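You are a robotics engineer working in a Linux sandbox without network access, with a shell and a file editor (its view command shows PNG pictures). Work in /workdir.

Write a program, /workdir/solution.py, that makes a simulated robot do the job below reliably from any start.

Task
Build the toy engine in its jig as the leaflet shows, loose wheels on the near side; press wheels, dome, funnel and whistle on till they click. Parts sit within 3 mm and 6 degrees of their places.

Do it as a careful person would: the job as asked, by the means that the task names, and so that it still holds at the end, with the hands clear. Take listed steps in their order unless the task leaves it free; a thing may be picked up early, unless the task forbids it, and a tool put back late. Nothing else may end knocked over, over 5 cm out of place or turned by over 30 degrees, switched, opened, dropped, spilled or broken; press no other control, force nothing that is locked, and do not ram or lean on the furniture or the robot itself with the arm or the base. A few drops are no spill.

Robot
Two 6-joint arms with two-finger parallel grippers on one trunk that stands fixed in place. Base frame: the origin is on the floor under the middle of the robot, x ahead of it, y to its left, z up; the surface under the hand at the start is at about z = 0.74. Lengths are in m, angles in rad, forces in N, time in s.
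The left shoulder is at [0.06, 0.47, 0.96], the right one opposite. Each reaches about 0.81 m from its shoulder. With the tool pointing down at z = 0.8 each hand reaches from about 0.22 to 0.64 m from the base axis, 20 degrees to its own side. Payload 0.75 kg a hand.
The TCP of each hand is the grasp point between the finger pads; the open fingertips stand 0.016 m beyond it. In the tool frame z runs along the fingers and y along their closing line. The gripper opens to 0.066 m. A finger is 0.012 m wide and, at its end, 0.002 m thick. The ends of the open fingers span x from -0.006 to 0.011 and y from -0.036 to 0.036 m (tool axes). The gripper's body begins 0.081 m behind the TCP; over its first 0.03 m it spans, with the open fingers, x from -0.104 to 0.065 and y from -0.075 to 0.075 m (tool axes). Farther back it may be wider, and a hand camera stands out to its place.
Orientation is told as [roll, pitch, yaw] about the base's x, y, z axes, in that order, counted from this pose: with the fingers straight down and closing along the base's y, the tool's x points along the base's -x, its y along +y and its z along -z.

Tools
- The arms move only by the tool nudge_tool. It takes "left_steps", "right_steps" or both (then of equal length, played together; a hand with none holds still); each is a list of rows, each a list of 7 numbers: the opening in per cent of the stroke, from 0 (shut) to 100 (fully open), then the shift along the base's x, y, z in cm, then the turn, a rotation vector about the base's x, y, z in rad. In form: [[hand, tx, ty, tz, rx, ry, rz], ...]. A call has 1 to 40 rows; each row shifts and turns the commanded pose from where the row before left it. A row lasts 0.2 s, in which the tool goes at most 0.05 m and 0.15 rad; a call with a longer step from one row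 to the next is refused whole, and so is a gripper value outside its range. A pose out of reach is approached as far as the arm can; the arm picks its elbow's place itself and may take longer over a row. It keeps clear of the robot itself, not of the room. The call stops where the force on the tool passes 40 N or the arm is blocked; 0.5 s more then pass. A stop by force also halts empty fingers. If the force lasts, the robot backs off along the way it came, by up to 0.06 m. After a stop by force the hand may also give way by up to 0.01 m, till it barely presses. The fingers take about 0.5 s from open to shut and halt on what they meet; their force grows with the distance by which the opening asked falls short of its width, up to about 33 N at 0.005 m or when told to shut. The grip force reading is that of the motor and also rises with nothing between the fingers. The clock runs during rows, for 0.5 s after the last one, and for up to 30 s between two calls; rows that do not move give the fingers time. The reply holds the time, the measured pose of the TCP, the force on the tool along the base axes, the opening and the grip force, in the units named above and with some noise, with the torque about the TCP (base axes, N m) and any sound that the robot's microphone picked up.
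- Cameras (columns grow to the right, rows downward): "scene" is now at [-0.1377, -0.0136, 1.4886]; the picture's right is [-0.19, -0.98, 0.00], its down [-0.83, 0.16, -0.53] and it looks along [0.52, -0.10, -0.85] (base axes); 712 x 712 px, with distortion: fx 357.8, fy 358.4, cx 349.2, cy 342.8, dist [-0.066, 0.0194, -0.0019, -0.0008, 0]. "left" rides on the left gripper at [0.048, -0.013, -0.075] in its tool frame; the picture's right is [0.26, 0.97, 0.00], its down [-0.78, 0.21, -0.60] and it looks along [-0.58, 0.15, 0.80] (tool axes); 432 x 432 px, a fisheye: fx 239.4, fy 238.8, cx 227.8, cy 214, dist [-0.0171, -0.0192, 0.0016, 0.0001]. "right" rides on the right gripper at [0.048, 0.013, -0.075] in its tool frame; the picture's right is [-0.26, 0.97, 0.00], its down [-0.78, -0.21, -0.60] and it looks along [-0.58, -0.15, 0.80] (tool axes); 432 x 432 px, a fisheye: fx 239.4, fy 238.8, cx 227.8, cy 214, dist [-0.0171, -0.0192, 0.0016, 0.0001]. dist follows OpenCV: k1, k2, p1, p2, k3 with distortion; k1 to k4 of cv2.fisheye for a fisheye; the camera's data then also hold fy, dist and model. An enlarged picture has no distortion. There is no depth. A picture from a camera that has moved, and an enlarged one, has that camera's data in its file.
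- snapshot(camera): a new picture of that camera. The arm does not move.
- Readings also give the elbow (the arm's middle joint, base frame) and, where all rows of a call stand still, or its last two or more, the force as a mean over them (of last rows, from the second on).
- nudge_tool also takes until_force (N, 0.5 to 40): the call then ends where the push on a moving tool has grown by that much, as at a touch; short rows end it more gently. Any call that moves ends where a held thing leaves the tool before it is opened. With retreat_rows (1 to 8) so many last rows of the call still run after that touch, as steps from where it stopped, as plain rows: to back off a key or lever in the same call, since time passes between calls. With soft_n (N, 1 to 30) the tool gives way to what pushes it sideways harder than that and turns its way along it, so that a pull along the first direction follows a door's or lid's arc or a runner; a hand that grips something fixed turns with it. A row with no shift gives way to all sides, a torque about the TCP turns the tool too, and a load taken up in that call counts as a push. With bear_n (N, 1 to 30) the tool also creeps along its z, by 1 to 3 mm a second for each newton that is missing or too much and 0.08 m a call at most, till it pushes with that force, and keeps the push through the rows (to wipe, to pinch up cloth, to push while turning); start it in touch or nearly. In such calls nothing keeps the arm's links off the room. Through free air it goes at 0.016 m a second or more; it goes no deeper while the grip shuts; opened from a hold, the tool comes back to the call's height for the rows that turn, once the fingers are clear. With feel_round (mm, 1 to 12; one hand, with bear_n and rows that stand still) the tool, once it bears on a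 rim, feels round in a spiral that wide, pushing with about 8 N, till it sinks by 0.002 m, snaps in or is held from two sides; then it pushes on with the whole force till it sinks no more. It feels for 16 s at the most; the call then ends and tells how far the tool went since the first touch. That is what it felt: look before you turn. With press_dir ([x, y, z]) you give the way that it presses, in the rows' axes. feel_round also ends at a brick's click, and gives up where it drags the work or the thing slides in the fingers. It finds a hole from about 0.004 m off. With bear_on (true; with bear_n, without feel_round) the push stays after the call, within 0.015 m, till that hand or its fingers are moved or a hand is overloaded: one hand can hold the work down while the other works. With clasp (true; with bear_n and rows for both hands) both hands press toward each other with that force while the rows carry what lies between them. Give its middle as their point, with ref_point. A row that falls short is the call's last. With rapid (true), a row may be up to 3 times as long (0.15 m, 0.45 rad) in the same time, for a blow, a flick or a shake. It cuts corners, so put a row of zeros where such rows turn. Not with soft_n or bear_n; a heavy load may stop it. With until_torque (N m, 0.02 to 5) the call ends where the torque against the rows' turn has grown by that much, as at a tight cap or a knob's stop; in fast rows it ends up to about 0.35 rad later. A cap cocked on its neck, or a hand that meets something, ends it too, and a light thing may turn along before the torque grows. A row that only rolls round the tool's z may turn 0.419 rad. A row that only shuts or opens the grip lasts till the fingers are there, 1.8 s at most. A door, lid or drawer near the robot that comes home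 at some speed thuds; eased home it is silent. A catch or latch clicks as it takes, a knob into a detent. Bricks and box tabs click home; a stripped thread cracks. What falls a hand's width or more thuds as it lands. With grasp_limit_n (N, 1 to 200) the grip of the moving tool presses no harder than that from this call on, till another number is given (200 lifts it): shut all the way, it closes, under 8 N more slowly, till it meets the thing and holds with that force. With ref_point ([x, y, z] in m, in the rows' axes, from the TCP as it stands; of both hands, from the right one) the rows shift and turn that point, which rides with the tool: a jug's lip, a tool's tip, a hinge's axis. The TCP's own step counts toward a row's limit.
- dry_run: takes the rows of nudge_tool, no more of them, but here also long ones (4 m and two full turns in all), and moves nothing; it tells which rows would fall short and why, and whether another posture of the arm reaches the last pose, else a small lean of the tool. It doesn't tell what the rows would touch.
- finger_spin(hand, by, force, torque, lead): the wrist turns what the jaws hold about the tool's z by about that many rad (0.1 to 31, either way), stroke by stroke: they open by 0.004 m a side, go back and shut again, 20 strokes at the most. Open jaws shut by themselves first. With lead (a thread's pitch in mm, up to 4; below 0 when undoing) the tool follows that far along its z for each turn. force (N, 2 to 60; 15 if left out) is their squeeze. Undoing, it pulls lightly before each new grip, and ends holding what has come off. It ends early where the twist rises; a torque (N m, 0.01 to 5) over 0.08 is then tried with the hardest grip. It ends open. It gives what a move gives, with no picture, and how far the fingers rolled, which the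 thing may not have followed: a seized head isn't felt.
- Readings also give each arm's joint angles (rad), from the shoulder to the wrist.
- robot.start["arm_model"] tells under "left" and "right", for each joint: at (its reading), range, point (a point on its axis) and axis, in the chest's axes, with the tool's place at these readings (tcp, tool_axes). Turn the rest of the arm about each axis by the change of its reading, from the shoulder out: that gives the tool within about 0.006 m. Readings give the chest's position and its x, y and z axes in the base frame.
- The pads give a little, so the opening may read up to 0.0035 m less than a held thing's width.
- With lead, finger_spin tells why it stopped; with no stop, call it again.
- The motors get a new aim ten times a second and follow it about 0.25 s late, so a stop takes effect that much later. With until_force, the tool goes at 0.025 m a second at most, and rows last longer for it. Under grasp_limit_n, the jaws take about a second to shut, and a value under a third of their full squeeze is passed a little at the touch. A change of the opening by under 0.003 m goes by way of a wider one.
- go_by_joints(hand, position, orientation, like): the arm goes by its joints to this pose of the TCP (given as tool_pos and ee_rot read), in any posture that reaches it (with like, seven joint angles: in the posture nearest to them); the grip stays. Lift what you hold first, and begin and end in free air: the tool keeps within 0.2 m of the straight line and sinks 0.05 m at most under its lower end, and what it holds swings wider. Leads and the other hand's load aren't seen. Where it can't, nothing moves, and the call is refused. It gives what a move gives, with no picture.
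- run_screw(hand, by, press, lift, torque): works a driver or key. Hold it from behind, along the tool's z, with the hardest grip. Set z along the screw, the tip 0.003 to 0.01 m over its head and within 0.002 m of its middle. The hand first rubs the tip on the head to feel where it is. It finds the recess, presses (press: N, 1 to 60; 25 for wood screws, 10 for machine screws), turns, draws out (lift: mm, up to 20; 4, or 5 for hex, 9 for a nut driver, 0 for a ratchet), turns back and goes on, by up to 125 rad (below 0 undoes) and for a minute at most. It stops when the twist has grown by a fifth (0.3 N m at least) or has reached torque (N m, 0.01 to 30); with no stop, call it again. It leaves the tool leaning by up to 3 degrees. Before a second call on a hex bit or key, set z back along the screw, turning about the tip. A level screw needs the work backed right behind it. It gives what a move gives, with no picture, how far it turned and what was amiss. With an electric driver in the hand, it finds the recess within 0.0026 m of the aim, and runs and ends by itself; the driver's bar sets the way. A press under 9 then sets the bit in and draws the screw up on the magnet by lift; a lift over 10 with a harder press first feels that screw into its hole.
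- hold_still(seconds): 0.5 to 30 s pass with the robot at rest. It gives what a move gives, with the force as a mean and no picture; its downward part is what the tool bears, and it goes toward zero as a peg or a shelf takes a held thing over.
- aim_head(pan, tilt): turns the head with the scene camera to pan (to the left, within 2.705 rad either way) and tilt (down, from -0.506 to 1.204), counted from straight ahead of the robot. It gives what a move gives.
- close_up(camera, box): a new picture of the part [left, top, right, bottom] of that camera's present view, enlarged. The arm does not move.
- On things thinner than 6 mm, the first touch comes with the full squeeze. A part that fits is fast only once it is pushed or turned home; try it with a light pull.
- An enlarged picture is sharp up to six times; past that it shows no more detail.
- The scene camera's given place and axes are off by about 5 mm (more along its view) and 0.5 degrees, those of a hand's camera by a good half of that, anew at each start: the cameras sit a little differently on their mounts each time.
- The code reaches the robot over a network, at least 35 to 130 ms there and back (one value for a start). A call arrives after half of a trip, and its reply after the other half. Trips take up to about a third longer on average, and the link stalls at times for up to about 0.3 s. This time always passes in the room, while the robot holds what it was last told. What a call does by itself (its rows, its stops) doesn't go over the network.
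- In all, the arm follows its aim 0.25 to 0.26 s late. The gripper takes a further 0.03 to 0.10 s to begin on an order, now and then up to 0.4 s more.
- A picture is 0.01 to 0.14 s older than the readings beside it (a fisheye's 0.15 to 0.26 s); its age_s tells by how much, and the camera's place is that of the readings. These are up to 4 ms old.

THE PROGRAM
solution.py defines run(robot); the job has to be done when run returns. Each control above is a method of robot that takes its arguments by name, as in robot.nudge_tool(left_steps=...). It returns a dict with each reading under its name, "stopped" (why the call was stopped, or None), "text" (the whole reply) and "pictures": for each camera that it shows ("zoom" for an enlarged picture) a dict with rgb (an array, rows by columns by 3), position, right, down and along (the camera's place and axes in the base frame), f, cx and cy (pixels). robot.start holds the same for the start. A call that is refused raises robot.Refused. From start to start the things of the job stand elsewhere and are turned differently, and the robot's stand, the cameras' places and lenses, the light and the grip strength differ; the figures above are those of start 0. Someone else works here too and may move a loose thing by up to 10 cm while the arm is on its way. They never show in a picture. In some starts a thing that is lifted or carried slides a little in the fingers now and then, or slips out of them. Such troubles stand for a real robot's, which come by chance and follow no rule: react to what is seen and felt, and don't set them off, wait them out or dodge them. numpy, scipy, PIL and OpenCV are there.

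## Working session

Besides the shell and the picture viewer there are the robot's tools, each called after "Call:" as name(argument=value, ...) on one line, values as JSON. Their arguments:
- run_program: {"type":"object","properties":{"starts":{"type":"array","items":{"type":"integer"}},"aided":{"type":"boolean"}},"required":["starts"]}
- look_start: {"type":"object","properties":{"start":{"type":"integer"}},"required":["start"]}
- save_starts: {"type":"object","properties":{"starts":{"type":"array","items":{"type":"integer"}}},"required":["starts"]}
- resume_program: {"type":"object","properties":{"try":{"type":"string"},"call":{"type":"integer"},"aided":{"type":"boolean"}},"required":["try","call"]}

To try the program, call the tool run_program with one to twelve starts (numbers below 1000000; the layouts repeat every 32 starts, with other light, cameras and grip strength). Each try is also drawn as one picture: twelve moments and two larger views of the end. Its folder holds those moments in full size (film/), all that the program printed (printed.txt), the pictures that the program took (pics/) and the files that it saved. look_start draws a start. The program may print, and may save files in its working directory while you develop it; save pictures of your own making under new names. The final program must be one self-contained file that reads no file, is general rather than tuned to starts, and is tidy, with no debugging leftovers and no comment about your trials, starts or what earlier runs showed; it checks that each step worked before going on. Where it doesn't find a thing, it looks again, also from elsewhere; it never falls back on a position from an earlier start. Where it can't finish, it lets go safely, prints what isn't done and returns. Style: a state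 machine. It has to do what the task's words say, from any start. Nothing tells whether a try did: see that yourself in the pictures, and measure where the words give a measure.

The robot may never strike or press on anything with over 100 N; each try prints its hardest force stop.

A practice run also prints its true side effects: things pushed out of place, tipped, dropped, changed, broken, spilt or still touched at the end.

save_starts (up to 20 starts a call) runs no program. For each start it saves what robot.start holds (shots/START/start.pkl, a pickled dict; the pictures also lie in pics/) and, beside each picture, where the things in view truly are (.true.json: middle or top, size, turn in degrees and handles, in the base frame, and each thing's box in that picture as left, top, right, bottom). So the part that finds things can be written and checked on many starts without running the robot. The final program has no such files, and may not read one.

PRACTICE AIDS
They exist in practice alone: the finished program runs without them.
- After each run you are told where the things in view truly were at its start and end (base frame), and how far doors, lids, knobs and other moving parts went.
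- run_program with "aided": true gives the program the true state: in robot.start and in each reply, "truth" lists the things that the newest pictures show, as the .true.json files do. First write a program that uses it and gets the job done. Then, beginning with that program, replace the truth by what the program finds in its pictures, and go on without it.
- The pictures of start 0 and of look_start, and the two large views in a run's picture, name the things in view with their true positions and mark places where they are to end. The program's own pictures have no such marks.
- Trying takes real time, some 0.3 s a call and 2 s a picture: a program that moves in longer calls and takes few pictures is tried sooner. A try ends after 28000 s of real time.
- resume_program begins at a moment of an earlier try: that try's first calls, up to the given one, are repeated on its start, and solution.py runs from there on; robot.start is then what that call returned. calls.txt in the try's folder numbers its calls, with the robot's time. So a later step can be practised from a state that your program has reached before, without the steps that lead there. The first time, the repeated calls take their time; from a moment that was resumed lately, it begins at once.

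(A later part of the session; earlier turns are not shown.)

```bash
cd /workdir && cat src/d_vision.py src/e_arm.py
```

```text
# ----------------------------------------------------------------------------- pictures

# The colours of each material from shade to glare, in a picture whose mat has the colour MAT.
MAT = np.array([100.0, 110.0, 106.0])
PALETTE = {
    "mat": [(46, 52, 48), (62, 70, 65), (82, 90, 86), (94, 107, 106), (110, 117, 112), (111, 126, 126), (132, 146, 144)],
    "wood": [(84, 62, 36), (120, 94, 60), (131, 114, 86), (173, 143, 108), (165, 150, 122), (206, 193, 167), (235, 225, 205)],
    "walnut": [(28, 16, 6), (46, 26, 5), (86, 55, 28), (95, 67, 46), (104, 80, 66), (139, 125, 124), (185, 182, 188)],
    "red": [(60, 10, 3), (96, 18, 5), (173, 52, 36), (163, 67, 59), (170, 100, 96)],
    "yellow": [(80, 62, 4), (133, 108, 3), (198, 166, 27), (206, 176, 66), (179, 161, 86)],
    "green": [(6, 36, 10), (14, 59, 15), (30, 90, 42), (66, 130, 83), (114, 162, 136)],
    "blue": [(2, 26, 64), (16, 52, 93), (43, 99, 176), (102, 139, 202), (74, 96, 125)],
    "white": [(156, 164, 170), (175, 195, 207), (210, 213, 218), (235, 244, 251)],
    "black": [(6, 9, 10), (16, 14, 9), (21, 18, 25), (41, 37, 41), (49, 48, 55), (83, 87, 97), (120, 124, 138)],
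}
COLOURS = list(PALETTE)


def tone(rgb):
    """Colour coordinates in which shade counts for little."""
    total = rgb.sum(-1) + 45
    return np.stack([(rgb[..., 0] - rgb[..., 1]) / total, (rgb[..., 1] - rgb[..., 2]) / total,
                     0.075 * np.log(total)], -1).astype(np.float32)


def colour_table():
    """The chance of each material for every colour on a grid of 64 levels a channel."""
    levels = np.arange(64) ** 2 / 11.0
    colours = np.stack(np.meshgrid(levels, levels, levels, indexing="ij"), -1).reshape(-1, 3)
    gaps = np.stack([cKDTree(tone(np.concatenate([np.linspace(a, b, 12) for a, b in zip(ramp, ramp[1:])]))).query(tone(colours))[0]
                     for ramp in PALETTE.values()])
    weights = np.exp((gaps.min(0) - gaps) / (0.004 + 1.0 / (colours.sum(1) + 45)))
    return (weights / weights.sum(0)).astype(np.float32)


COLOUR_TABLE = colour_table()


class View:
    """A picture with its lens and the pose at which its camera is believed to be."""

    def __init__(self, picture):
        left, _, right = np.linalg.svd(np.c_[picture["right"], picture["down"], picture["along"]])
        self.pose = pose(picture["position"], left @ right)
        self.image = cv2.GaussianBlur(np.asarray(picture["rgb"], np.float32), (0, 0), 0.7)
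        self.size = np.array(self.image.shape[1::-1])
        self.focal = np.array([picture["f"], picture.get("fy", picture["f"])])
        self.centre = np.array([picture["cx"], picture["cy"]])
        self.fisheye = picture.get("model") == "fisheye"
        self.dist = np.asarray(picture.get("dist", np.zeros(5)), float)
        self.mat, self.codes, self.chances = MAT, None, {}

    @property
    def eye(self):
        return self.pose[:3, 3]

    def project(self, points):
        x, y, z = np.moveaxis((np.asarray(points) - self.eye) @ self.pose[:3, :3], -1, 0)
        k = self.dist
        if self.fisheye:
            across = np.maximum(np.hypot(x, y), 1e-9)
            angle = np.arctan2(across, z)
            scale = angle * np.polyval([k[3], k[2], k[1], k[0], 1], np.minimum(angle, 1.5) ** 2) / across
            return np.stack([x * scale, y * scale], -1) * self.focal + self.centre
        a, b = x / np.maximum(z, 1e-3), y / np.maximum(z, 1e-3)
        r2 = a * a + b * b
        scale = 1 + k[0] * r2 + k[1] * r2 * r2
        return np.stack([a * scale + 2 * k[2] * a * b + k[3] * (r2 + 2 * a * a),
                         b * scale + k[2] * (r2 + 2 * b * b) + 2 * k[3] * a * b], -1) * self.focal + self.centre

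    def shows(self, pixels, margin=4):
        inside = ((pixels > margin) & (pixels < self.size - 1 - margin)).all(-1)
        if self.fisheye:
            inside &= np.linalg.norm(pixels - self.centre, axis=-1) < 0.93 * self.focal[0]
        return inside

    def balance(self, points, guess=None):
        """Takes the colour of the mat from points that mostly lie on it."""
        pixels = self.project(points)
        colours = sample(self.image, pixels[self.shows(pixels)])
        colours = colours[colours.sum(1) > 90]
        if guess is not None and len(colours):
            colours = colours[np.linalg.norm((tone(colours) - tone(guess)) * (1, 1, 0.6), axis=1) < 0.05]
        self.mat = np.median(colours, 0) if len(colours) > 30 else MAT if guess is None else guess
        self.codes, self.chances = None, {}

    def chance(self, colour, blur=0.0):
        """For each pixel, the chance that it shows this material."""
        if self.codes is None:
            levels = np.sqrt(self.image * (11 * MAT / self.mat).astype(np.float32)).round().clip(0, 63).astype(np.int32)
            self.codes = (levels[..., 0] * 64 + levels[..., 1]) * 64 + levels[..., 2]
        if (colour, blur) not in self.chances:
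            self.chances[colour, blur] = (cv2.GaussianBlur(self.chance(colour), (0, 0), blur) if blur
                                          else COLOUR_TABLE[COLOURS.index(colour)][self.codes])
        return self.chances[colour, blur]


def sample(image, pixels):
    """Reads an image between its pixels."""
    count = int(np.prod(pixels.shape[:-1]))
    flat = np.zeros((-(-max(count, 1) // 1024) * 1024, 2), np.float32)
    flat[:count] = pixels.reshape(-1, 2)
    values = cv2.remap(image, flat.reshape(-1, 1024, 2), None, cv2.INTER_LINEAR, borderMode=cv2.BORDER_REPLICATE)
    return values.reshape((-1,) + image.shape[2:])[:count].reshape(pixels.shape[:-1] + image.shape[2:])


class Outline:
    """The points on the edges of some bodies that a view should show."""

    def __init__(self, view, bodies, hiders, moved, spacing=4.0):
        self.view = view
        eye = apply(inv(moved), view.eye)
        points, tangents, outward, rim, colours = (np.concatenate(column) for column in
                                                   zip(*(self.trace(body, eye, moved, spacing) for body in bodies)))
        keep = view.shows(view.project(apply(moved, points)))
        for body in bodies:
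            keep[keep] = ~body.hides(eye, points[keep])
        for body in hiders:
            keep[keep] = ~body.hides(view.eye, apply(moved, points[keep]), skin=-0.8 * MM)
        points, tangents, outward, rim, colours = (column[keep] for column in (points, tangents, outward, rim, colours))
        beside = points + outward * (2.5 / view.focal[0]) * np.linalg.norm(points - eye, axis=1, keepdims=True)
        beyond = eye + unit(beside - eye) * 1.5
        for body, start, ends in [(b, eye, beyond) for b in bodies] + [(b, view.eye, apply(moved, beyond)) for b in hiders]:
            alike = rim & (colours == COLOURS.index(body.colour))
            if alike.any():
                rim[alike] = ~body.hides(start, ends[alike], skin=0)
        self.points, self.tangents, self.outward, self.rim, self.colours = points, tangents, outward, rim, colours

    def trace(self, body, eye, moved, spacing):
        """Points, directions and outward sides of the body's edges; rims are where it ends in the picture."""
        shape, turn = body.shape, body.pose[:3, :3]
        sight = apply(inv(body.pose), eye) - shape.ends.mean(1)
        facing = np.einsum("ekj,ej->ek", shape.normals, sight) > 0
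        rim = (facing[:, 0] != facing[:, 1]) & (shape.kinds != VALLEY)
        edges = np.flatnonzero(rim | (facing.all(1) & (shape.kinds != SMOOTH)))
        ends = apply(body.pose, shape.ends[edges])
        lengths = np.linalg.norm(np.diff(self.view.project(apply(moved, ends)), axis=1)[:, 0], axis=1)
        total = np.r_[0, np.cumsum(np.minimum(lengths, 600))]
        marks = np.arange(spacing / 2, total[-1], spacing)
        which = np.searchsorted(total, marks) - 1
        share = ((marks - total[which]) / np.diff(total)[which])[:, None]
        points = ends[which, 0] * (1 - share) + ends[which, 1] * share
        tangents = unit(ends[which, 1] - ends[which, 0])
        outward = unit(np.cross(tangents, eye - points))
        outward *= np.where((outward * (shape.normals[edges[which]].sum(1) @ turn.T)).sum(1) < 0, -1, 1)[:, None]
        return points, tangents, outward, rim[edges[which]], np.full(len(points), COLOURS.index(body.colour))

    def linearise(self, moved, pivot, spread):
        """Pixels, outward normals, and how the pixels move with each column of the spread."""
        points, turn = apply(moved, self.points), moved[:3, :3]
        pixels = self.view.project(points)
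        slopes = np.stack([self.view.project(points + 1e-5 * axis) - pixels for axis in (X, Y, Z)], -1) / 1e-5
        along = unit(np.einsum("nij,nj->ni", slopes, self.tangents @ turn.T))
        normals = np.c_[along[:, 1], -along[:, 0]]
        normals *= np.sign(np.einsum("ni,nij,nj->n", normals, slopes, self.outward @ turn.T))[:, None]
        speeds = spread[:3].T[None] + np.cross(spread[3:].T[None], (points - apply(moved, pivot))[:, None])
        return pixels, normals, np.einsum("nij,nkj->nik", slopes, speeds)

    def own_colour(self, pixels, blur=0.0, among=slice(None)):
        """The chance, at some pixels for each point, of that point's own material."""
        colours, out = self.colours[among], np.zeros(pixels.shape[:-1], np.float32)
        for colour in np.unique(colours):
            out[colours == colour] = sample(self.view.chance(COLOURS[colour], blur), pixels[colours == colour])
        return out

    def contrast(self, pixels, normals, blur, among):
        """How well the two sides of each point differ: by its material on a rim, else by any colour."""
        inner, outer = pixels - normals * (1.5 + blur), pixels + normals * (1.5 + blur)
        if self.rim[among].all():
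            return self.own_colour(inner, blur, among) - self.own_colour(outer, blur, among)
        step = np.linalg.norm(sample(self.view.image, pixels - normals * 1.2) - sample(self.view.image, pixels + normals * 1.2), axis=-1)
        return step / (step + 12)

    def edges(self, pixels, normals, reach):
        """Where edges of the picture cross each normal, and how well each suits the point."""
        steps = np.arange(-reach - 3, reach + 3.1, 0.5)
        line = pixels[:, None] + normals[:, None] * steps[:, None]
        along = np.c_[-normals[:, 1], normals[:, 0]][:, None] * 1.5
        values = sum(sample(self.view.image, line + k * along) for k in (-1, 0, 1)) * (MAT / self.view.mat / 3)
        slope = np.linalg.norm(values[:, 6:-4] - values[:, 4:-6], axis=2)
        before, here, after = slope[:, :-2], slope[:, 1:-1], slope[:, 2:]
        peak = (here > before) & (here >= after) & (here > 2.5)
        offsets = steps[6:-6] + np.where(peak, 0.25 * (before - after) / np.minimum(before - 2 * here + after, -1e-6), 0)
        own = self.own_colour(line)
        inside, outside = np.maximum(own[:, :-12], own[:, 3:-9]), np.minimum(own[:, 12:], own[:, 9:-3])
        suits = np.where(self.rim[:, None], 0.1 + 0.9 * (0.25 + 0.75 * inside) * (1 - outside),
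                         0.1 + 0.4 * np.maximum(inside, outside))
        return offsets, np.where(peak, here / (here + 8), 0) * suits


class Match:
    """The rigid motion that lays the outlines of some bodies onto what the views show.

    The columns of spread are the likely motions about the pivot, one standard deviation each.
    Rims lead the match, unless it is plain: then all edges count, as for wood in front of wood."""

    def __init__(self, views, bodies, hiders, pivot, spread, plain=False):
        self.views, self.bodies, self.hiders, self.plain = views, bodies, hiders, plain
        self.pivot, self.spread = np.asarray(pivot, float), spread
        self.amounts = np.zeros(spread.shape[1])
        self.information = np.eye(spread.shape[1])
        self.score, self.count = 0.0, 0
        outlines = self.outlines()
        if sum(self.leading(outline).sum() for outline in outlines) >= 8:
            if self.search(outlines):
                outlines = self.outlines()
            self.refine(outlines, 7, (1.5, 1.2) if plain else (3.0, 2.5, 2.0, 1.5))
            self.refine(self.outlines(), 4, (1.5, 1.2, 1.0, 0.8, 0.8))

    @property
    def motion(self):
        return motion(self.spread @ self.amounts, self.pivot)

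    @property
    def covariance(self):
        return self.spread @ np.linalg.inv(self.information) @ self.spread.T

    def outlines(self):
        return [Outline(view, self.bodies, self.hiders, self.motion, 2.0 if self.plain else 4.0) for view in self.views]

    def leading(self, outline):
        return outline.rim | self.plain

    def search(self, outlines):
        """Tries many motions against the blurred colours, narrowing in on the best."""
        random, size = np.random.default_rng(0), len(self.amounts)
        doubt, searched = np.eye(size), False
        for _ in range(9):
            parts = []
            for outline in outlines:
                rims = np.flatnonzero(self.leading(outline))
                rims = rims[::len(rims) // 160 + 1]
                parts.append([outline, rims] + [column[rims] for column in outline.linearise(self.motion, self.pivot, self.spread)])
            width = np.median(np.concatenate([np.linalg.norm(part[4] @ doubt, axis=(1, 2)) for part in parts]))
            if width < (0.8 if self.plain else 2.0):
                break
            blur = float(2 ** np.clip(np.floor(np.log2(width / 3)), 0, 3))
            tries = random.standard_normal((900, size)) @ doubt.T * 1.2
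            merit = -0.004 * ((self.amounts + tries) ** 2).sum(1)
            for outline, rims, pixels, normals, speeds in parts:
                contrast = outline.contrast(pixels[:, None] + np.einsum("nik,tk->nti", speeds, tries), normals[:, None], blur, rims)
                merit += contrast.sum(0) / sum(len(part[1]) for part in parts)
            best = tries[np.argsort(-merit)[:25]]
            centre = best[:8].mean(0)
            doubt = np.linalg.cholesky((best - centre).T @ (best - centre) / len(best) + 0.04 * doubt @ doubt.T)
            self.amounts, searched = self.amounts + centre, True
        return searched

    def refine(self, outlines, reach, widths):
        """Draws the outline to the nearest suitable edges, with a narrowing tolerance in pixels."""
        rows = []
        for outline in outlines:
            pixels, normals, speeds = outline.linearise(self.motion, self.pivot, self.spread)
            rows.append((np.einsum("ni,nik->nk", normals, speeds), *outline.edges(pixels, normals, reach), self.leading(outline)))
        slopes, offsets, strengths, rim = (np.concatenate(column) for column in zip(*rows))
        if not rim.any():
            return
        start = self.amounts
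        for width in widths:
            misses = offsets - (slopes @ (self.amounts - start))[:, None]
            pulls = strengths * np.exp(-0.5 * (misses / width) ** 2)
            total = pulls.sum(1)
            weights = total / (total + 0.12) * np.where(rim, 1, 0.6)
            trust = weights / (0.5 * width) ** 2 / max(1, weights.sum() / 60)
            self.information = slopes.T @ (slopes * trust[:, None]) + np.eye(len(start))
            pull = slopes.T @ (trust * (pulls * misses).sum(1) / (total + 1e-9)) - self.amounts
            self.amounts = self.amounts + np.linalg.solve(self.information, pull)
        found = (strengths * np.exp(-0.5 * (misses / 1.2) ** 2)).max(1)
        self.score, self.count = float(np.minimum(found[rim] / 0.35, 1).mean()), int(rim.sum())


def spread_of(shift, turn):
    """Likely motions from standard deviations along and about the axes; zero rules a motion out."""
    sizes = np.r_[np.broadcast_to(shift, 3), np.broadcast_to(turn, 3)]
    return np.diag(sizes)[:, sizes > 0]


# ----------------------------------------------------------------------------- arms

SHOULDERS = {"left": np.array([0.06, 0.47, 0.96]), "right": np.array([0.06, -0.47, 0.96])}
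UPPER_ARM, CRANK, FOREARM, HAND_LENGTH = 0.30586, 0.1961, 0.2999, 0.1998
JOINT_RANGE = np.array([(-1.75, 1.75), (-1.7, 1.19), (0.2, 3.0), (-2.2, 2.2), (0.2, 2.17), (-3.0, 3.0)]).T
JOINT_SIGNS = {"left": np.array([-1, 1, 1, -1, 1, -1]), "right": np.ones(6)}
REVERSAL_DOUBTS = np.array([3.0, 0.7, 1.5, 5.0, 5.0, 5.0]) * 1e-3
DOWN = np.diag([-1.0, 1.0, -1.0])
CAMERA_MOUNTS = {hand: pose((0.0481, -side * 0.0127, -0.0745), rot(Z * -side * 0.2588) @ rot(Y * -0.6395) @ rot(Z * np.pi / 2))
                 for hand, side in zip(HANDS, (1, -1))}


def about_y(angle):
    c, s = np.cos(angle), np.sin(angle)
    return np.array([[c, 0, s], [0, 1, 0], [-s, 0, c]])


def about_z(angle):
    c, s = np.cos(angle), np.sin(angle)
    return np.array([[c, -s, 0], [s, c, 0], [0, 0, 1]])


def links(hand, q):
    """The tool's pose, and a point on each joint's axis with its direction."""
    waist = about_z(q[0])
    forearm = waist @ about_y(q[1] + q[2])
    rolled = forearm @ about_z(q[3])
    tool = rolled @ about_y(q[4]) @ about_z(q[5])
    shoulder = SHOULDERS[hand]
    elbow = shoulder + waist @ about_y(q[1] + CRANK)[:, 2] * UPPER_ARM
    wrist = elbow + forearm[:, 2] * FOREARM
    return (pose(wrist + tool[:, 2] * HAND_LENGTH, tool), np.array([shoulder, shoulder, elbow, elbow, wrist, wrist]),
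            np.array([Z, waist[:, 1], waist[:, 1], forearm[:, 2], rolled[:, 1], tool[:, 2]]))


def forward(hand, q):
    return links(hand, q)[0]


def inverse(hand, tools):
    """The joint angles for tool poses, with the elbow up and the wrist unflipped; NaN out of reach."""
    x, y, z = np.moveaxis(tools[..., :3, 3] - tools[..., :3, 2] * HAND_LENGTH - SHOULDERS[hand], -1, 0)
    cosine = (x * x + y * y + z * z - UPPER_ARM ** 2 - FOREARM ** 2) / (2 * UPPER_ARM * FOREARM)
    waist, bend = np.arctan2(y, x), np.arccos(np.where(np.abs(cosine) < 1, cosine, np.nan))
    lean = np.arctan2(np.hypot(x, y), z) - np.arctan2(FOREARM * np.sin(bend), UPPER_ARM + FOREARM * cosine)
    c, s, cp, sp = np.cos(waist), np.sin(waist), np.cos(lean + bend), np.sin(lean + bend)
    forearm = np.array([[c * cp, s * cp, -sp], [-s, c, 0 * c], [c * sp, s * sp, cp]])
    m = np.einsum("ij...,...jk->ik...", forearm, tools[..., :3, :3])
    return np.stack([waist, lean - CRANK, bend + CRANK, np.arctan2(m[1, 2], m[0, 2]),
                     np.arccos(m[2, 2].clip(-1, 1)), np.arctan2(m[2, 1], -m[2, 0])], -1)


def jacobian(hand, q, point=(0, 0, 0)):
    """How a point of the tool shifts and turns with each joint."""
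    tool, points, axes = links(hand, q)
    return np.c_[np.cross(axes, apply(tool, point) - points), axes].T


def sag_and_friction(hand, q):
    """How far each joint hangs past its aim, and how far it trails its aim when it turns."""
    tool, points, axes = links(hand, q)
    centres = np.array([(points[1] + points[2]) / 2, (points[2] + points[4]) / 2, points[4] + 0.08 * tool[:3, 2]])
    weights = np.array([[0, 0, 0], [7.8, 5.9, 8.8], [0, 5.9, 8.8], [0, 0, 8.8], [0, 0, 8.8], [0, 0, 0]])
    torques = np.einsum("jm,jmk,jk->j", weights, np.cross(centres - points[:, None], -Z), axes)
    return (torques * (0, 2.9e-3, 2.1e-3, 4e-3, 4e-3, 0),
            np.array([2.3, 1.2, 4.5, 2.8, 2.5, 3.5]) * 1e-3 + np.abs(torques) * (0, 1.6e-3, 0, 0, 0, 0))


class Calibration:
    """How the hands and their cameras truly lie, as learnt from pictures of the jig and the fingers.

    The world is the frame in which the jig stands where the head camera put it. The unknowns are
    the robot's place in it and, for each arm, its foot, its joints' offsets and its camera's mount."""

    DOUBTS = np.r_[0.01, 0.01, 0.001, 0.001, 0.001, 0.01,
                   np.tile(np.r_[[0.001] * 6, 0.014, 0.012, 0.014, 0.04, 0.03, 0.03, 0.002, 0.002, 0.0035, [0.004] * 3], 2)]
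    NOISE = np.diag([0.25 * MM] * 3 + [0.0012] * 3) ** 2

    def __init__(self, pivot):
        self.pivot, self.sightings, self.mounts = pivot, [], []
        self.errors, self.covariance = np.zeros(len(self.DOUBTS)), np.diag(self.DOUBTS ** 2)

    @staticmethod
    def columns(hand, group):
        first = 6 + 18 * HANDS.index(hand) + 6 * ("foot", "joints", "mount").index(group)
        return slice(first, first + 6)

    def base(self, hand):
        return motion(self.errors[:6] + self.errors[self.columns(hand, "foot")], self.pivot)

    def mount(self, hand):
        return stepped(CAMERA_MOUNTS[hand], self.errors[self.columns(hand, "mount")])

    def tool(self, hand, q):
        return self.base(hand) @ forward(hand, q + self.errors[self.columns(hand, "joints")])

    def joints(self, hand, tools):
        return inverse(hand, inv(self.base(hand)) @ tools) - self.errors[self.columns(hand, "joints")]

    def camera(self, hand, q):
        """The camera's pose, and how it shifts and turns with each unknown."""
        tool, points, axes = links(hand, q + self.errors[self.columns(hand, "joints")])
        camera, turn = tool @ self.mount(hand), tool[:3, :3]
        slopes = np.zeros((6, len(self.errors)))
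        slopes[:, :6] = np.eye(6)
        slopes[:3, 3:6] = np.cross(np.eye(3), camera[:3, 3] - self.pivot).T
        slopes[:, self.columns(hand, "foot")] = slopes[:, :6]
        slopes[:, self.columns(hand, "joints")] = np.c_[np.cross(axes, camera[:3, 3] - points), axes].T
        slopes[:, self.columns(hand, "mount")] = np.kron(np.eye(2), turn)
        return self.base(hand) @ camera, slopes

    def camera_doubt(self, hand, q):
        slopes = self.camera(hand, q)[1]
        return slopes @ self.covariance @ slopes.T + self.NOISE

    def add_sighting(self, hand, q, camera, covariance):
        self.sightings.append((hand, q, camera, np.linalg.inv(covariance + self.NOISE)))
        self.solve()

    def add_mount(self, hand, mount, covariance):
        self.mounts.append((hand, mount, np.linalg.inv(covariance + self.NOISE * 2)))
        self.solve()

    def solve(self):
        """Least squares over all that was seen; what disagrees with the rest counts for less."""
        for attempt in range(3):
            rows = []
            for hand, q, seen, trust in self.sightings:
                camera, slopes = self.camera(hand, q)
                rows.append((slopes, difference(seen, camera), trust))
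            for hand, seen, trust in self.mounts:
                rows.append((np.eye(len(self.errors))[self.columns(hand, "mount")], difference(seen, self.mount(hand)), trust))
            information = np.diag(self.DOUBTS ** -2.0)
            pull = -information @ self.errors
            for slopes, miss, trust in rows:
                extra = slopes @ self.covariance @ slopes.T
                weight = 1 / (1 + miss @ np.linalg.solve(np.linalg.inv(trust) + extra, miss) / 30)
                information = information + weight * slopes.T @ trust @ slopes
                pull = pull + weight * slopes.T @ trust @ miss
            self.errors = self.errors + np.linalg.solve(information, pull)
        self.covariance = np.linalg.inv(information)


class Link:
    """The robot, with its latest readings and the sounds heard since they were last asked for."""

    def __init__(self, robot):
        self.robot, self.readings, self.sounds = robot, dict(robot.start), []

    def call(self, control, **arguments):
        reply = getattr(self.robot, control)(**arguments)
        self.readings.update(reply)
        self.sounds += [line for line in reply["text"].splitlines() if line.startswith("heard")]
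        return reply

    def heard(self, word):
        sounds, self.sounds = self.sounds, []
        return any(word in sound for sound in sounds)


class Arm:
    """Moves one hand along true poses in the world, making up for its joints' sag and friction.

    goal is where the joints are being steered to, and aim is what the motors are told for that."""

    def __init__(self, link, hand, calibration):
        self.link, self.hand, self.calibration = link, hand, calibration
        self.opening = FULL_GAP
        self.read()
        self.anchor(np.zeros(6))

    def read(self):
        """Takes the joints' angles from their own coarse readings and from the finer pose of the tool."""
        readings = self.link.readings
        angles = np.array(readings[self.hand + "_joint angles"])[[0, 1, 3, 4, 5, 6]] * JOINT_SIGNS[self.hand]
        roll, pitch, yaw = readings[self.hand + "_ee_rot"]
        tool = pose(readings[self.hand + "_tool_pos"], about_z(yaw) @ about_y(pitch) @ rot(X * roll) @ DOWN)
        weights = np.repeat([6.0, 0.5], 3)
        rows = np.r_[jacobian(self.hand, angles) * weights[:, None], np.eye(6)]
        miss = np.r_[difference(tool, forward(self.hand, angles)) * weights, np.zeros(6)]
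        self.q = angles + np.linalg.lstsq(rows, miss, rcond=None)[0]
        self.gap = readings[self.hand + "_finger_gap"]

    def anchor(self, sides):
        """Infers the motors' aim from where the joints have come to rest."""
        sag, friction = sag_and_friction(self.hand, self.q)
        self.goal, self.sides, self.aim = self.q, sides, self.q - sag + sides * friction

    @property
    def tool(self):
        return self.calibration.tool(self.hand, self.q)

    @property
    def steered(self):
        return self.calibration.tool(self.hand, self.goal)

    def reach(self, tools):
        """The joint angles for tool poses; NaN where they are out of range."""
        q = self.calibration.joints(self.hand, tools)
        return np.where(((q > JOINT_RANGE[0]) & (q < JOINT_RANGE[1])).all(-1, keepdims=True), q, np.nan)

    def follow(self, path, openings=None, **options):
        """Goes through the joint angles of a path, a row each. Tells whether all of the rows ran."""
        rows = []
        for q, opening in zip(path, openings or itertools.repeat(self.opening)):
            turning = ((q - self.goal) * self.sides > 0) | (np.abs(q - self.goal) > 0.001)
            self.sides, self.goal = np.where(turning, np.sign(q - self.goal), self.sides), np.where(turning, q, self.goal)
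            sag, friction = sag_and_friction(self.hand, self.goal)
            before, self.aim, self.opening = self.aim, self.goal - sag + self.sides * friction, opening
            step = difference(forward(self.hand, self.aim), forward(self.hand, before))
            rows.append([100 * float(np.clip(opening / FULL_GAP, 0, 1))] + (step * (100, 100, 100, 1, 1, 1)).tolist())
        for first in range(0, len(rows), 40):
            reply = self.link.call("nudge_tool", **{self.hand + "_steps": rows[first:first + 40]}, **options)
            self.read()
            if reply["stopped"]:
                self.anchor(np.zeros(6))
                return False
        return True

    def swing(self, *goals):
        """Moves through free air, straight through the joints' angles from goal to goal."""
        knots = np.array([self.goal, *goals])
        path = np.concatenate([np.linspace(a, b, 16, endpoint=False) for a, b in zip(knots, knots[1:])] + [knots[-1:]])
        poses = [forward(self.hand, q) for q in path]
        steps = np.array([difference(b, a) for a, b in zip(poses, poses[1:])])
        rows = np.r_[0, np.cumsum(np.linalg.norm(steps / np.repeat([0.032, 0.11], 3), axis=1))]
        marks = np.r_[0.4, np.arange(1.2, rows[-1] - 1.0, 1.0), rows[-1] - np.array([1.0, 0.4, 0.1, 0])]
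        marks = np.unique(marks.clip(min(0.1, rows[-1]), rows[-1]))
        done = self.follow(np.stack([np.interp(marks, rows, column) for column in path.T], 1))
        if done and norm(difference(self.tool, self.steered)[:3]) > 4 * MM:
            self.anchor(self.sides)
        return done

    def glide(self, target, stride=0.015, **options):
        """Steers the tool straight to a pose, easing in at the end."""
        start = self.steered
        step = difference(target, start)
        count = int(np.ceil(max(norm(step[:3]) / stride, norm(step[3:]) / 0.08, 1e-6)))
        shares = np.arange(1, count + 1) / count if count < 3 else np.r_[np.arange(1, count), count - 0.3, count] / count
        path = self.calibration.joints(self.hand, np.array([stepped(start, step * share) for share in shares]))
        return bool(np.isfinite(path).all()) and self.follow(path, soft_n=30, **options)

    def shift(self, vector, stride=0.015, **options):
        return self.glide(shifted(self.steered, vector), stride, **options)

    def miss(self, target, point):
        """How far a point of the tool has to shift, and the tool to turn, to get to the target."""
        return difference(target @ pose(point), self.tool @ pose(point))

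    def correction(self, miss, point, tolerances):
        """The joints' steps that best take away a miss. A joint that has to turn back is used the least."""
        slopes = jacobian(self.hand, self.q, point) / tolerances[:, None]
        doubts = np.full(6, 0.008)
        for _ in range(2):
            step = np.linalg.solve(slopes.T @ slopes + np.diag(doubts ** -2.0), slopes.T @ (miss / tolerances))
            doubts = np.where(step * self.sides < 0, REVERSAL_DOUBTS, 0.008)
        return step

    def settle(self, target, tolerances, point=np.zeros(3), tries=8):
        """Corrects the tool's pose till each part of its miss is within the tolerances."""
        for _ in range(tries):
            miss = self.miss(target, point)
            excess = np.abs(miss / tolerances).max()
            if excess < 1:
                return True
            self.follow([self.goal + self.correction(miss, point, tolerances * 0.5 / max(1, excess / 2))], soft_n=30)
        return np.abs(self.miss(target, point) / tolerances).max() < 1

    def set_gap(self, opening, **options):
        return self.follow([self.goal] * 3, [opening] * 3, **options)
```

```bash
cd /workdir && cat src/f_world.py src/g_plan.py
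```

```text
# ----------------------------------------------------------------------------- the table

class Thing:
    """One part, where it is believed to be."""

    def __init__(self, kind, place):
        self.kind, self.pose, self.fitted = kind, place, False

    @property
    def bodies(self):
        return self.kind.bodies(self.pose)

    @property
    def middle(self):
        return apply(self.pose, self.kind.middle)

    @property
    def upright(self):
        return abs(self.pose[2, 2]) > 0.95


class World:
    """The jig, the leaflet and the parts that have been found."""

    def __init__(self, jig):
        self.jig, self.leaflet, self.things = jig, None, []

    def fixtures(self):
        leaflet = [] if self.leaflet is None else [Body(LEAFLET, self.leaflet, "white")]
        return [Body(STAND, np.eye(4), "black")] + leaflet

    def engine(self, without=None):
        return [Body(JIG, self.jig, "wood")] + [body for thing in self.things if thing.fitted and thing is not without
                                                for body in thing.bodies]

    def loose(self, without=None):
        return [body for thing in self.things if not thing.fitted and thing is not without for body in thing.bodies]

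    def bodies(self, without=None):
        return self.fixtures() + self.engine(without) + self.loose(without)

    def missing(self):
        """The kinds of the parts that have not been found, one entry a part."""
        return list((Counter(step.kind for step in STEPS) - Counter(thing.kind for thing in self.things)).elements())

    def mat_points(self):
        return self.jig[:3, 3] + np.mgrid[-0.2:0.2:0.008, -0.55:0.55:0.008, 0:1].reshape(3, -1).T


class Ground:
    """Views from one eye, laid flat on a stretch of the table, in which parts are found by their colours."""

    STEP = 1.5 * MM

    def __init__(self, views, low, high, known):
        self.views, self.eye, self.low = views, views[0].eye, np.asarray(low, float)
        rows, columns = np.mgrid[low[0]:high[0]:self.STEP, low[1]:high[1]:self.STEP]
        grid = np.stack([rows, columns, np.full(rows.shape, TABLE)], -1)
        self.open = np.zeros(rows.shape, np.uint8)
        self.chances = {colour: np.zeros(rows.shape, np.float32) for colour in COLOURS[1:]}
        for view in views:
            pixels = view.project(grid)
            fresh = view.shows(pixels, 2) & (self.open == 0)
            self.open[fresh] = 1
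            for colour, chance in self.chances.items():
                chance[fresh] = sample(view.chance(colour), pixels[fresh])
        self.guesses = {}
        self.cover(known)

    def cells(self, points):
        """The column and row on which the eye sees each point."""
        drop = np.maximum(self.eye[2] - points[:, 2:], 0.01)
        return ((self.eye + (points - self.eye) * (self.eye[2] - TABLE) / drop)[:, :2] - self.low)[:, ::-1] / self.STEP

    def paint(self, canvas, body, value, origin=(0, 0)):
        for corners in body.shape.corners:
            outline = cv2.convexHull(((self.cells(apply(body.pose, corners)) - origin) * 8).round().astype(np.int32))
            cv2.fillConvexPoly(canvas, outline, value, shift=3)

    def cover(self, bodies):
        """Leaves out what these bodies hide."""
        hidden = np.zeros_like(self.open)
        for body in bodies:
            self.paint(hidden, body, 1)
        self.open &= 1 - cv2.dilate(hidden, np.ones((3, 3), np.uint8))

    def hidden(self, thing):
        """Whether most of a part would not show."""
        mask = np.zeros_like(self.open)
        for body in thing.bodies:
            self.paint(mask, body, 1)
        return (mask & self.open).sum() <= 0.5 * mask.sum()

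    def patches(self, colour):
        mask = cv2.morphologyEx((self.chances[colour] > 0.5) * self.open, cv2.MORPH_OPEN, np.ones((3, 3), np.uint8))
        return [tuple(stats) for stats in cv2.connectedComponentsWithStats(mask)[2][1:] if 35 < stats[4] < 30000]

    def fit(self, kind, place, patch):
        """Slides the part's silhouette over a patch. Gives the area explained, its share of the whole, and the pose."""
        cells = self.cells(apply(place, kind.corners))
        origin = np.floor(cells.min(0)) - 4
        labels = np.zeros((np.ceil(cells.max(0)) + 5 - origin).astype(int)[::-1], np.uint8)
        for label, body in enumerate(kind.bodies(place), 1):
            self.paint(labels, body, label, origin)
        around = cv2.dilate(labels, np.ones((7, 7), np.uint8)).astype(bool) & (labels == 0)
        margin = np.maximum(np.array(labels.shape[::-1]) - patch[2:4], 0) + 5
        corner, size = np.array(patch[:2]) - margin, np.array(patch[2:4]) + 2 * margin

        def window(image):
            return cv2.warpAffine(image, np.c_[np.eye(2), -corner], tuple(map(int, size)), flags=cv2.INTER_NEAREST)

        def slide(image, template):
            return cv2.matchTemplate(image, template.astype(np.float32), cv2.TM_CCORR)

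        seen = window(self.open).astype(np.float32)
        gain = -slide(seen * window(self.chances[kind.colour]), around)
        for label, (_, colour) in enumerate(kind.pieces, 1):
            gain += slide(seen * (1.7 * window(self.chances[colour]) - 0.7), labels == label)
        _, best, _, at = cv2.minMaxLoc(gain)
        share = best / max(slide(seen, labels > 0)[at[::-1]], 0.5 * np.count_nonzero(labels))
        nearer = 1 - kind.height / 2 / (self.eye[2] - TABLE)
        return best, share, shifted(place, np.r_[(corner + at - origin)[::-1] * self.STEP * nearer, 0])

    def guess(self, kind, patch, fallen):
        if (kind, patch, fallen) not in self.guesses:
            centre = np.r_[self.low + (np.array(patch[:2]) + np.array(patch[2:4]) / 2)[::-1] * self.STEP, TABLE]
            centre[:2] += (self.eye - centre)[:2] * kind.height / 2 / (self.eye[2] - TABLE)
            count = 6 if kind is CAB else 30 if kind is PLATE else 12
            turns = [(0, [0] if kind.round else np.arange(count) * 2 * np.pi / kind.turns / count)]
            turns += [(rest, np.arange(24) * np.pi / 12) for rest in range(1, len(kind.rests) if fallen else 0)]
            fits = [self.fit(kind, pose(centre, rot(Z * yaw)) @ kind.rests[rest], patch) for rest, yaws in turns for yaw in yaws]
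            self.guesses[kind, patch, fallen] = self.fit(kind, max(fits, key=lambda fit: fit[0])[2], patch)
        return self.guesses[kind, patch, fallen]

    def find(self, kinds, hiders, fallen=False):
        """The parts of these kinds that show, best explained first, each confirmed by its edges."""
        kinds, found, refused = list(kinds), [], set()
        while True:
            guesses = [(*self.guess(kind, patch, fallen), kind, patch) for kind in dict.fromkeys(kinds)
                       for patch in self.patches(kind.colour) if (kind, patch) not in refused]
            guesses = [guess for guess in guesses if guess[1] > 0.3]
            if not guesses:
                return found
            _, _, place, kind, patch = max(guesses, key=lambda guess: guess[0] * guess[1])
            thing = Thing(kind, place)
            views = [view for view in self.views if view.shows(view.project(thing.middle), -20)]
            match = Match(views or self.views, thing.bodies, hiders + [body for other in found for body in other.bodies],
                          thing.middle, spread_of((3 * MM, 3 * MM, 0), (0, 0, 0.1)))
            if match.score < 0.62:
                refused.add((kind, patch))
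                continue
            thing.pose, thing.score = match.motion @ place, match.score
            found.append(thing)
            kinds.remove(kind)
            self.cover(thing.bodies)


# ----------------------------------------------------------------------------- planning

PARKING = {hand: pose((0.25, side * 0.55, 1.12), DOWN) for hand, side in zip(HANDS, (1, -1))}
HOVER = 0.05


@functools.cache
def hand_cluster(gap_in_mm):
    return Cluster(finger_bodies(np.eye(4), gap_in_mm * MM) + [Body(PALM, np.eye(4))])


FOREARM_CLUSTER = Cluster([Body(Shape().box((-35, 35), (-35, 35), (-300, 0)), np.eye(4))])


class Grasp:
    """Where the hand is in a part's frame: one of the part's grips, leaning about the closing line."""

    def __init__(self, grip, lean):
        point, closing, self.width, depth = grip
        along = rot(closing * lean) @ -Z
        turn = np.c_[np.cross(closing, along), closing, along]
        self.tool = pose(point - turn @ (PAD_MIDDLE, 0, FINGERTIP - depth), turn)
        self.opening = min(FULL_GAP, self.width + 11 * MM)
        self.release = min(FULL_GAP, self.width + 5 * MM)


@functools.cache
def grasps_of(kind):
    """The grasps in which only the pads touch the part."""
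    part = Cluster(kind.bodies(np.eye(4)))
    grasps = [Grasp(grip, side * lean * DEG) for grip in kind.grips
              for lean in (0, 12, 24, 35, 45, 55, 65, 80, 95, 110, 125, 135, 145, 160, 180) for side in (1, -1)[:1 + (0 < lean < 180)]]
    return [grasp for grasp in grasps if part.clearance(hand_cluster(round(grasp.width / MM) + 8), grasp.tool, 0.01) > 2 * MM]


def strain(q):
    """A cost for postures near the joints' limits or with a stretched elbow; infinite out of reach."""
    room = np.minimum(q - JOINT_RANGE[0], JOINT_RANGE[1] - q) - 0.12
    cost = (np.maximum(0, 1 - room / (0.3, 0.2, 0.65, 0.8, 0.3, 0.6)) ** 2) @ (1, 1, 4, 1, 1, 1)
    return np.where((room > 0).all(-1), cost + 0.05 * np.abs(q[..., 5]), np.inf)


class Choice:
    """A pose of a part at which an arm can hold it with a grasp."""

    def __init__(self, cost, arm, grasp, place):
        self.cost, self.arm, self.grasp, self.place = cost, arm, grasp, place
        self.tool = place @ grasp.tool


class Planner:
    """Chooses grasps and ways among the things that stand on the table."""

    def __init__(self, world, arms, without=None):
        self.world, self.arms = world, arms
        self.obstacles = Cluster(world.bodies(without))

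    def clearance(self, arm, cluster, q, limit):
        """How far the hand and the forearm keep from things, and how high the hand's lowest point is."""
        tool = arm.calibration.tool(arm.hand, q)
        forearm = pose(tool[:3, 3] - tool[:3, 2] * HAND_LENGTH, about_z(q[0]) @ about_y(q[1] + q[2]))
        room = self.obstacles.clearance(cluster, tool, limit)
        if forearm[2, 3] < TABLE + 0.3:
            room = min(room, self.obstacles.clearance(FOREARM_CLUSTER, forearm, limit))
        return room, (cluster.points @ tool[2, :3]).min() + tool[2, 3] - TABLE

    @staticmethod
    def posture_costs(arm, grasp, places, lift):
        tools = places @ grasp.tool
        costs = np.maximum(strain(arm.reach(tools)), 0.5 * strain(arm.reach(pose(lift) @ tools)))
        lean = np.arccos(np.clip(-tools[..., 2, 2], -1, 1))
        return np.where(lean < 70 * DEG, costs + (lean / 0.8) ** 2, np.inf)

    def choose(self, arm, grasp, places, gap, lift, bound=np.inf):
        """The best of some poses of a part for this grasp, or None."""
        costs, best = self.posture_costs(arm, grasp, places, lift), None
        for k in np.argsort(costs):
            if costs[k] >= bound:
                break
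            room, height = self.clearance(arm, hand_cluster(round(gap / MM)), arm.reach(places[k] @ grasp.tool), 0.01)
            cost = costs[k] + 3 * (1 - room / 0.01) ** 3 + max(0, 1 - height / 0.004)
            if room > 0.6 * MM and height > 1.2 * MM and cost < bound:
                best, bound = Choice(cost, arm, grasp, places[k]), cost
        return best

    def pick(self, arm, grasp, kind, place, bound=np.inf):
        return self.choose(arm, grasp, place @ kind.symmetries, grasp.opening, Z * HOVER, bound)

    def fit(self, arm, grasp, step, bound=np.inf):
        places = pose(Z * step.short) @ self.world.jig @ step.place @ step.kind.symmetries
        return self.choose(arm, grasp, places, grasp.release, step.entry * (step.travel + 0.015), bound)

    def every(self, kind, choose):
        choices = (choose(arm, grasp) for arm in self.arms.values() for grasp in grasps_of(kind))
        return sorted(filter(None, choices), key=lambda choice: choice.cost)

    def spots(self, kind, rest):
        """Poses at which a part can be set down clear of everything else, and what their crowding costs."""
        jig = self.world.jig[:3, 3]
        grid = jig + np.mgrid[-0.19:0.2:0.02, -0.45:0.45:0.025, 0:1].reshape(3, -1).T
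        radius = np.linalg.norm(apply(rest, kind.corners)[:, :2], axis=1).max()
        room = np.array([self.obstacles.distance(np.array([point + Z * 0.004, point + Z * 0.11]), radius + 0.07) for point in grid]) - radius
        turns = [pose(rotation=rot(Z * yaw)) @ rest for yaw in np.arange(12) * np.pi / 6]
        turns = turns[:1] if kind.round and rest[2, 2] > 0.9 else turns
        free = np.flatnonzero(room > (-0.05 if kind is PLATE else 0.02))
        return (np.array([pose(grid[k]) @ turn for k in free for turn in turns]),
                np.repeat(2 * (1 - room[free] / 0.07) ** 2, len(turns)))

    def relay(self, kind, picks, onward, rest):
        """A pick and a place to set the part down from which one of the onward grasps can take it."""
        spots, crowding = self.spots(kind, rest)
        places = spots[:, None] @ kind.symmetries[::len(kind.symmetries) // 16 + 1]

        def bounds(choices):
            return np.array([choice.cost + self.posture_costs(choice.arm, choice.grasp, places, Z * HOVER).min(1) for choice in choices])

        first, second = bounds(picks), bounds(onward) if onward else np.zeros((1, len(spots)))
        part, best, bound = Cluster(kind.bodies(np.eye(4))), None, np.inf
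        for k in np.argsort(crowding + first.min(0) + second.min(0))[:60]:
            if crowding[k] + first[:, k].min() + second[:, k].min() >= bound:
                break
            if self.obstacles.clearance(part, spots[k], 0.02) < 0.015:
                continue
            legs = []
            for choices, costs in ((picks, first), (onward, second))[:1 + bool(onward)]:
                tried = [(choices[i], self.pick(choices[i].arm, choices[i].grasp, kind, spots[k])) for i in np.argsort(costs[:, k])[:2]]
                legs.append(min([(end.cost + at.cost, end, at) for end, at in tried if at], key=lambda leg: leg[0], default=(np.inf,)))
            if crowding[k] + sum(leg[0] for leg in legs) < bound:
                bound = crowding[k] + sum(leg[0] for leg in legs)
                best = (bound, *legs[0][1:])
        return best

    def plan(self, thing, step):
        """The cost, the pick, and either the fit or a place on the table that leads toward it."""
        kind = thing.kind
        picks = self.every(kind, lambda arm, grasp: self.pick(arm, grasp, kind, thing.pose))
        fits = self.every(kind, lambda arm, grasp: self.fit(arm, grasp, step))
        plans = [(pick.cost + fit.cost, pick, fit, True) for pick in picks for fit in fits
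                 if pick.arm is fit.arm and pick.grasp is fit.grasp]
        if picks and fits and min([plan[0] for plan in plans], default=np.inf) > picks[0].cost + fits[0].cost + 3:
            relay = self.relay(kind, picks[:8], fits[:6], kind.rests[0])
            plans += [(relay[0] + 2, *relay[1:], False)] if relay else []
        for rest in kind.rests[1:] if picks and fits and not plans else ():
            if abs(rest[2, 2] - thing.pose[2, 2]) > 0.5 and (relay := self.relay(kind, picks[:8], [], rest)):
                plans.append((relay[0] + 10, *relay[1:], False))
        return min(plans, key=lambda plan: plan[0], default=None)

    def raised(self, arm, cluster, q, level):
        """The posture in which the hand's lowest point is up at a level, drawn in as far as the reach needs."""
        tool = arm.calibration.tool(arm.hand, q)
        lift = Z * max(0, level - self.clearance(arm, cluster, q, 0)[1])
        inward = unit((SHOULDERS[arm.hand] - tool[:3, 3] + tool[:3, 2] * HAND_LENGTH) * (1, 1, 0))
        options = arm.reach(np.array([shifted(tool, lift + inward * pull) for pull in np.arange(0, 0.25, 0.01)]))
        return next((option for option in options if option[2] > min(q[2], 0.55)), q + (0, -2 * lift[2], 0, 0, 0, 0))

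    def route(self, arm, cluster, goal, margin=0.02):
        """Postures that lead the hand to the goal over everything in between."""
        ends = [(arm.calibration.tool(arm.hand, q)[:3, 3], self.clearance(arm, cluster, q, margin)[0]) for q in (arm.goal, goal)]

        def shortfall(q):
            place = arm.calibration.tool(arm.hand, q)[:3, 3]
            room, height = self.clearance(arm, cluster, q, margin)
            return min([margin] + [room + 0.2 * norm(place - end) for end, room in ends]) - min(room, height + 0.01) - 2 * MM

        routes = []
        for level in (0.085, 0.13, 0.18, 0.23, 0.29):
            knots = [arm.goal] + [self.raised(arm, cluster, q, level) for q in (arm.goal, goal)] + [goal]
            path = [q for a, b in zip(knots, knots[1:]) for q in np.linspace(a, b, int(norm((b - a) * (5, 5, 4, 2, 2, 1)) / 0.15) + 2)]
            routes.append((max(map(shortfall, path)), knots[1:]))
            if routes[-1][0] <= 0:
                break
        return min(routes, key=lambda route: route[0])[1]
```

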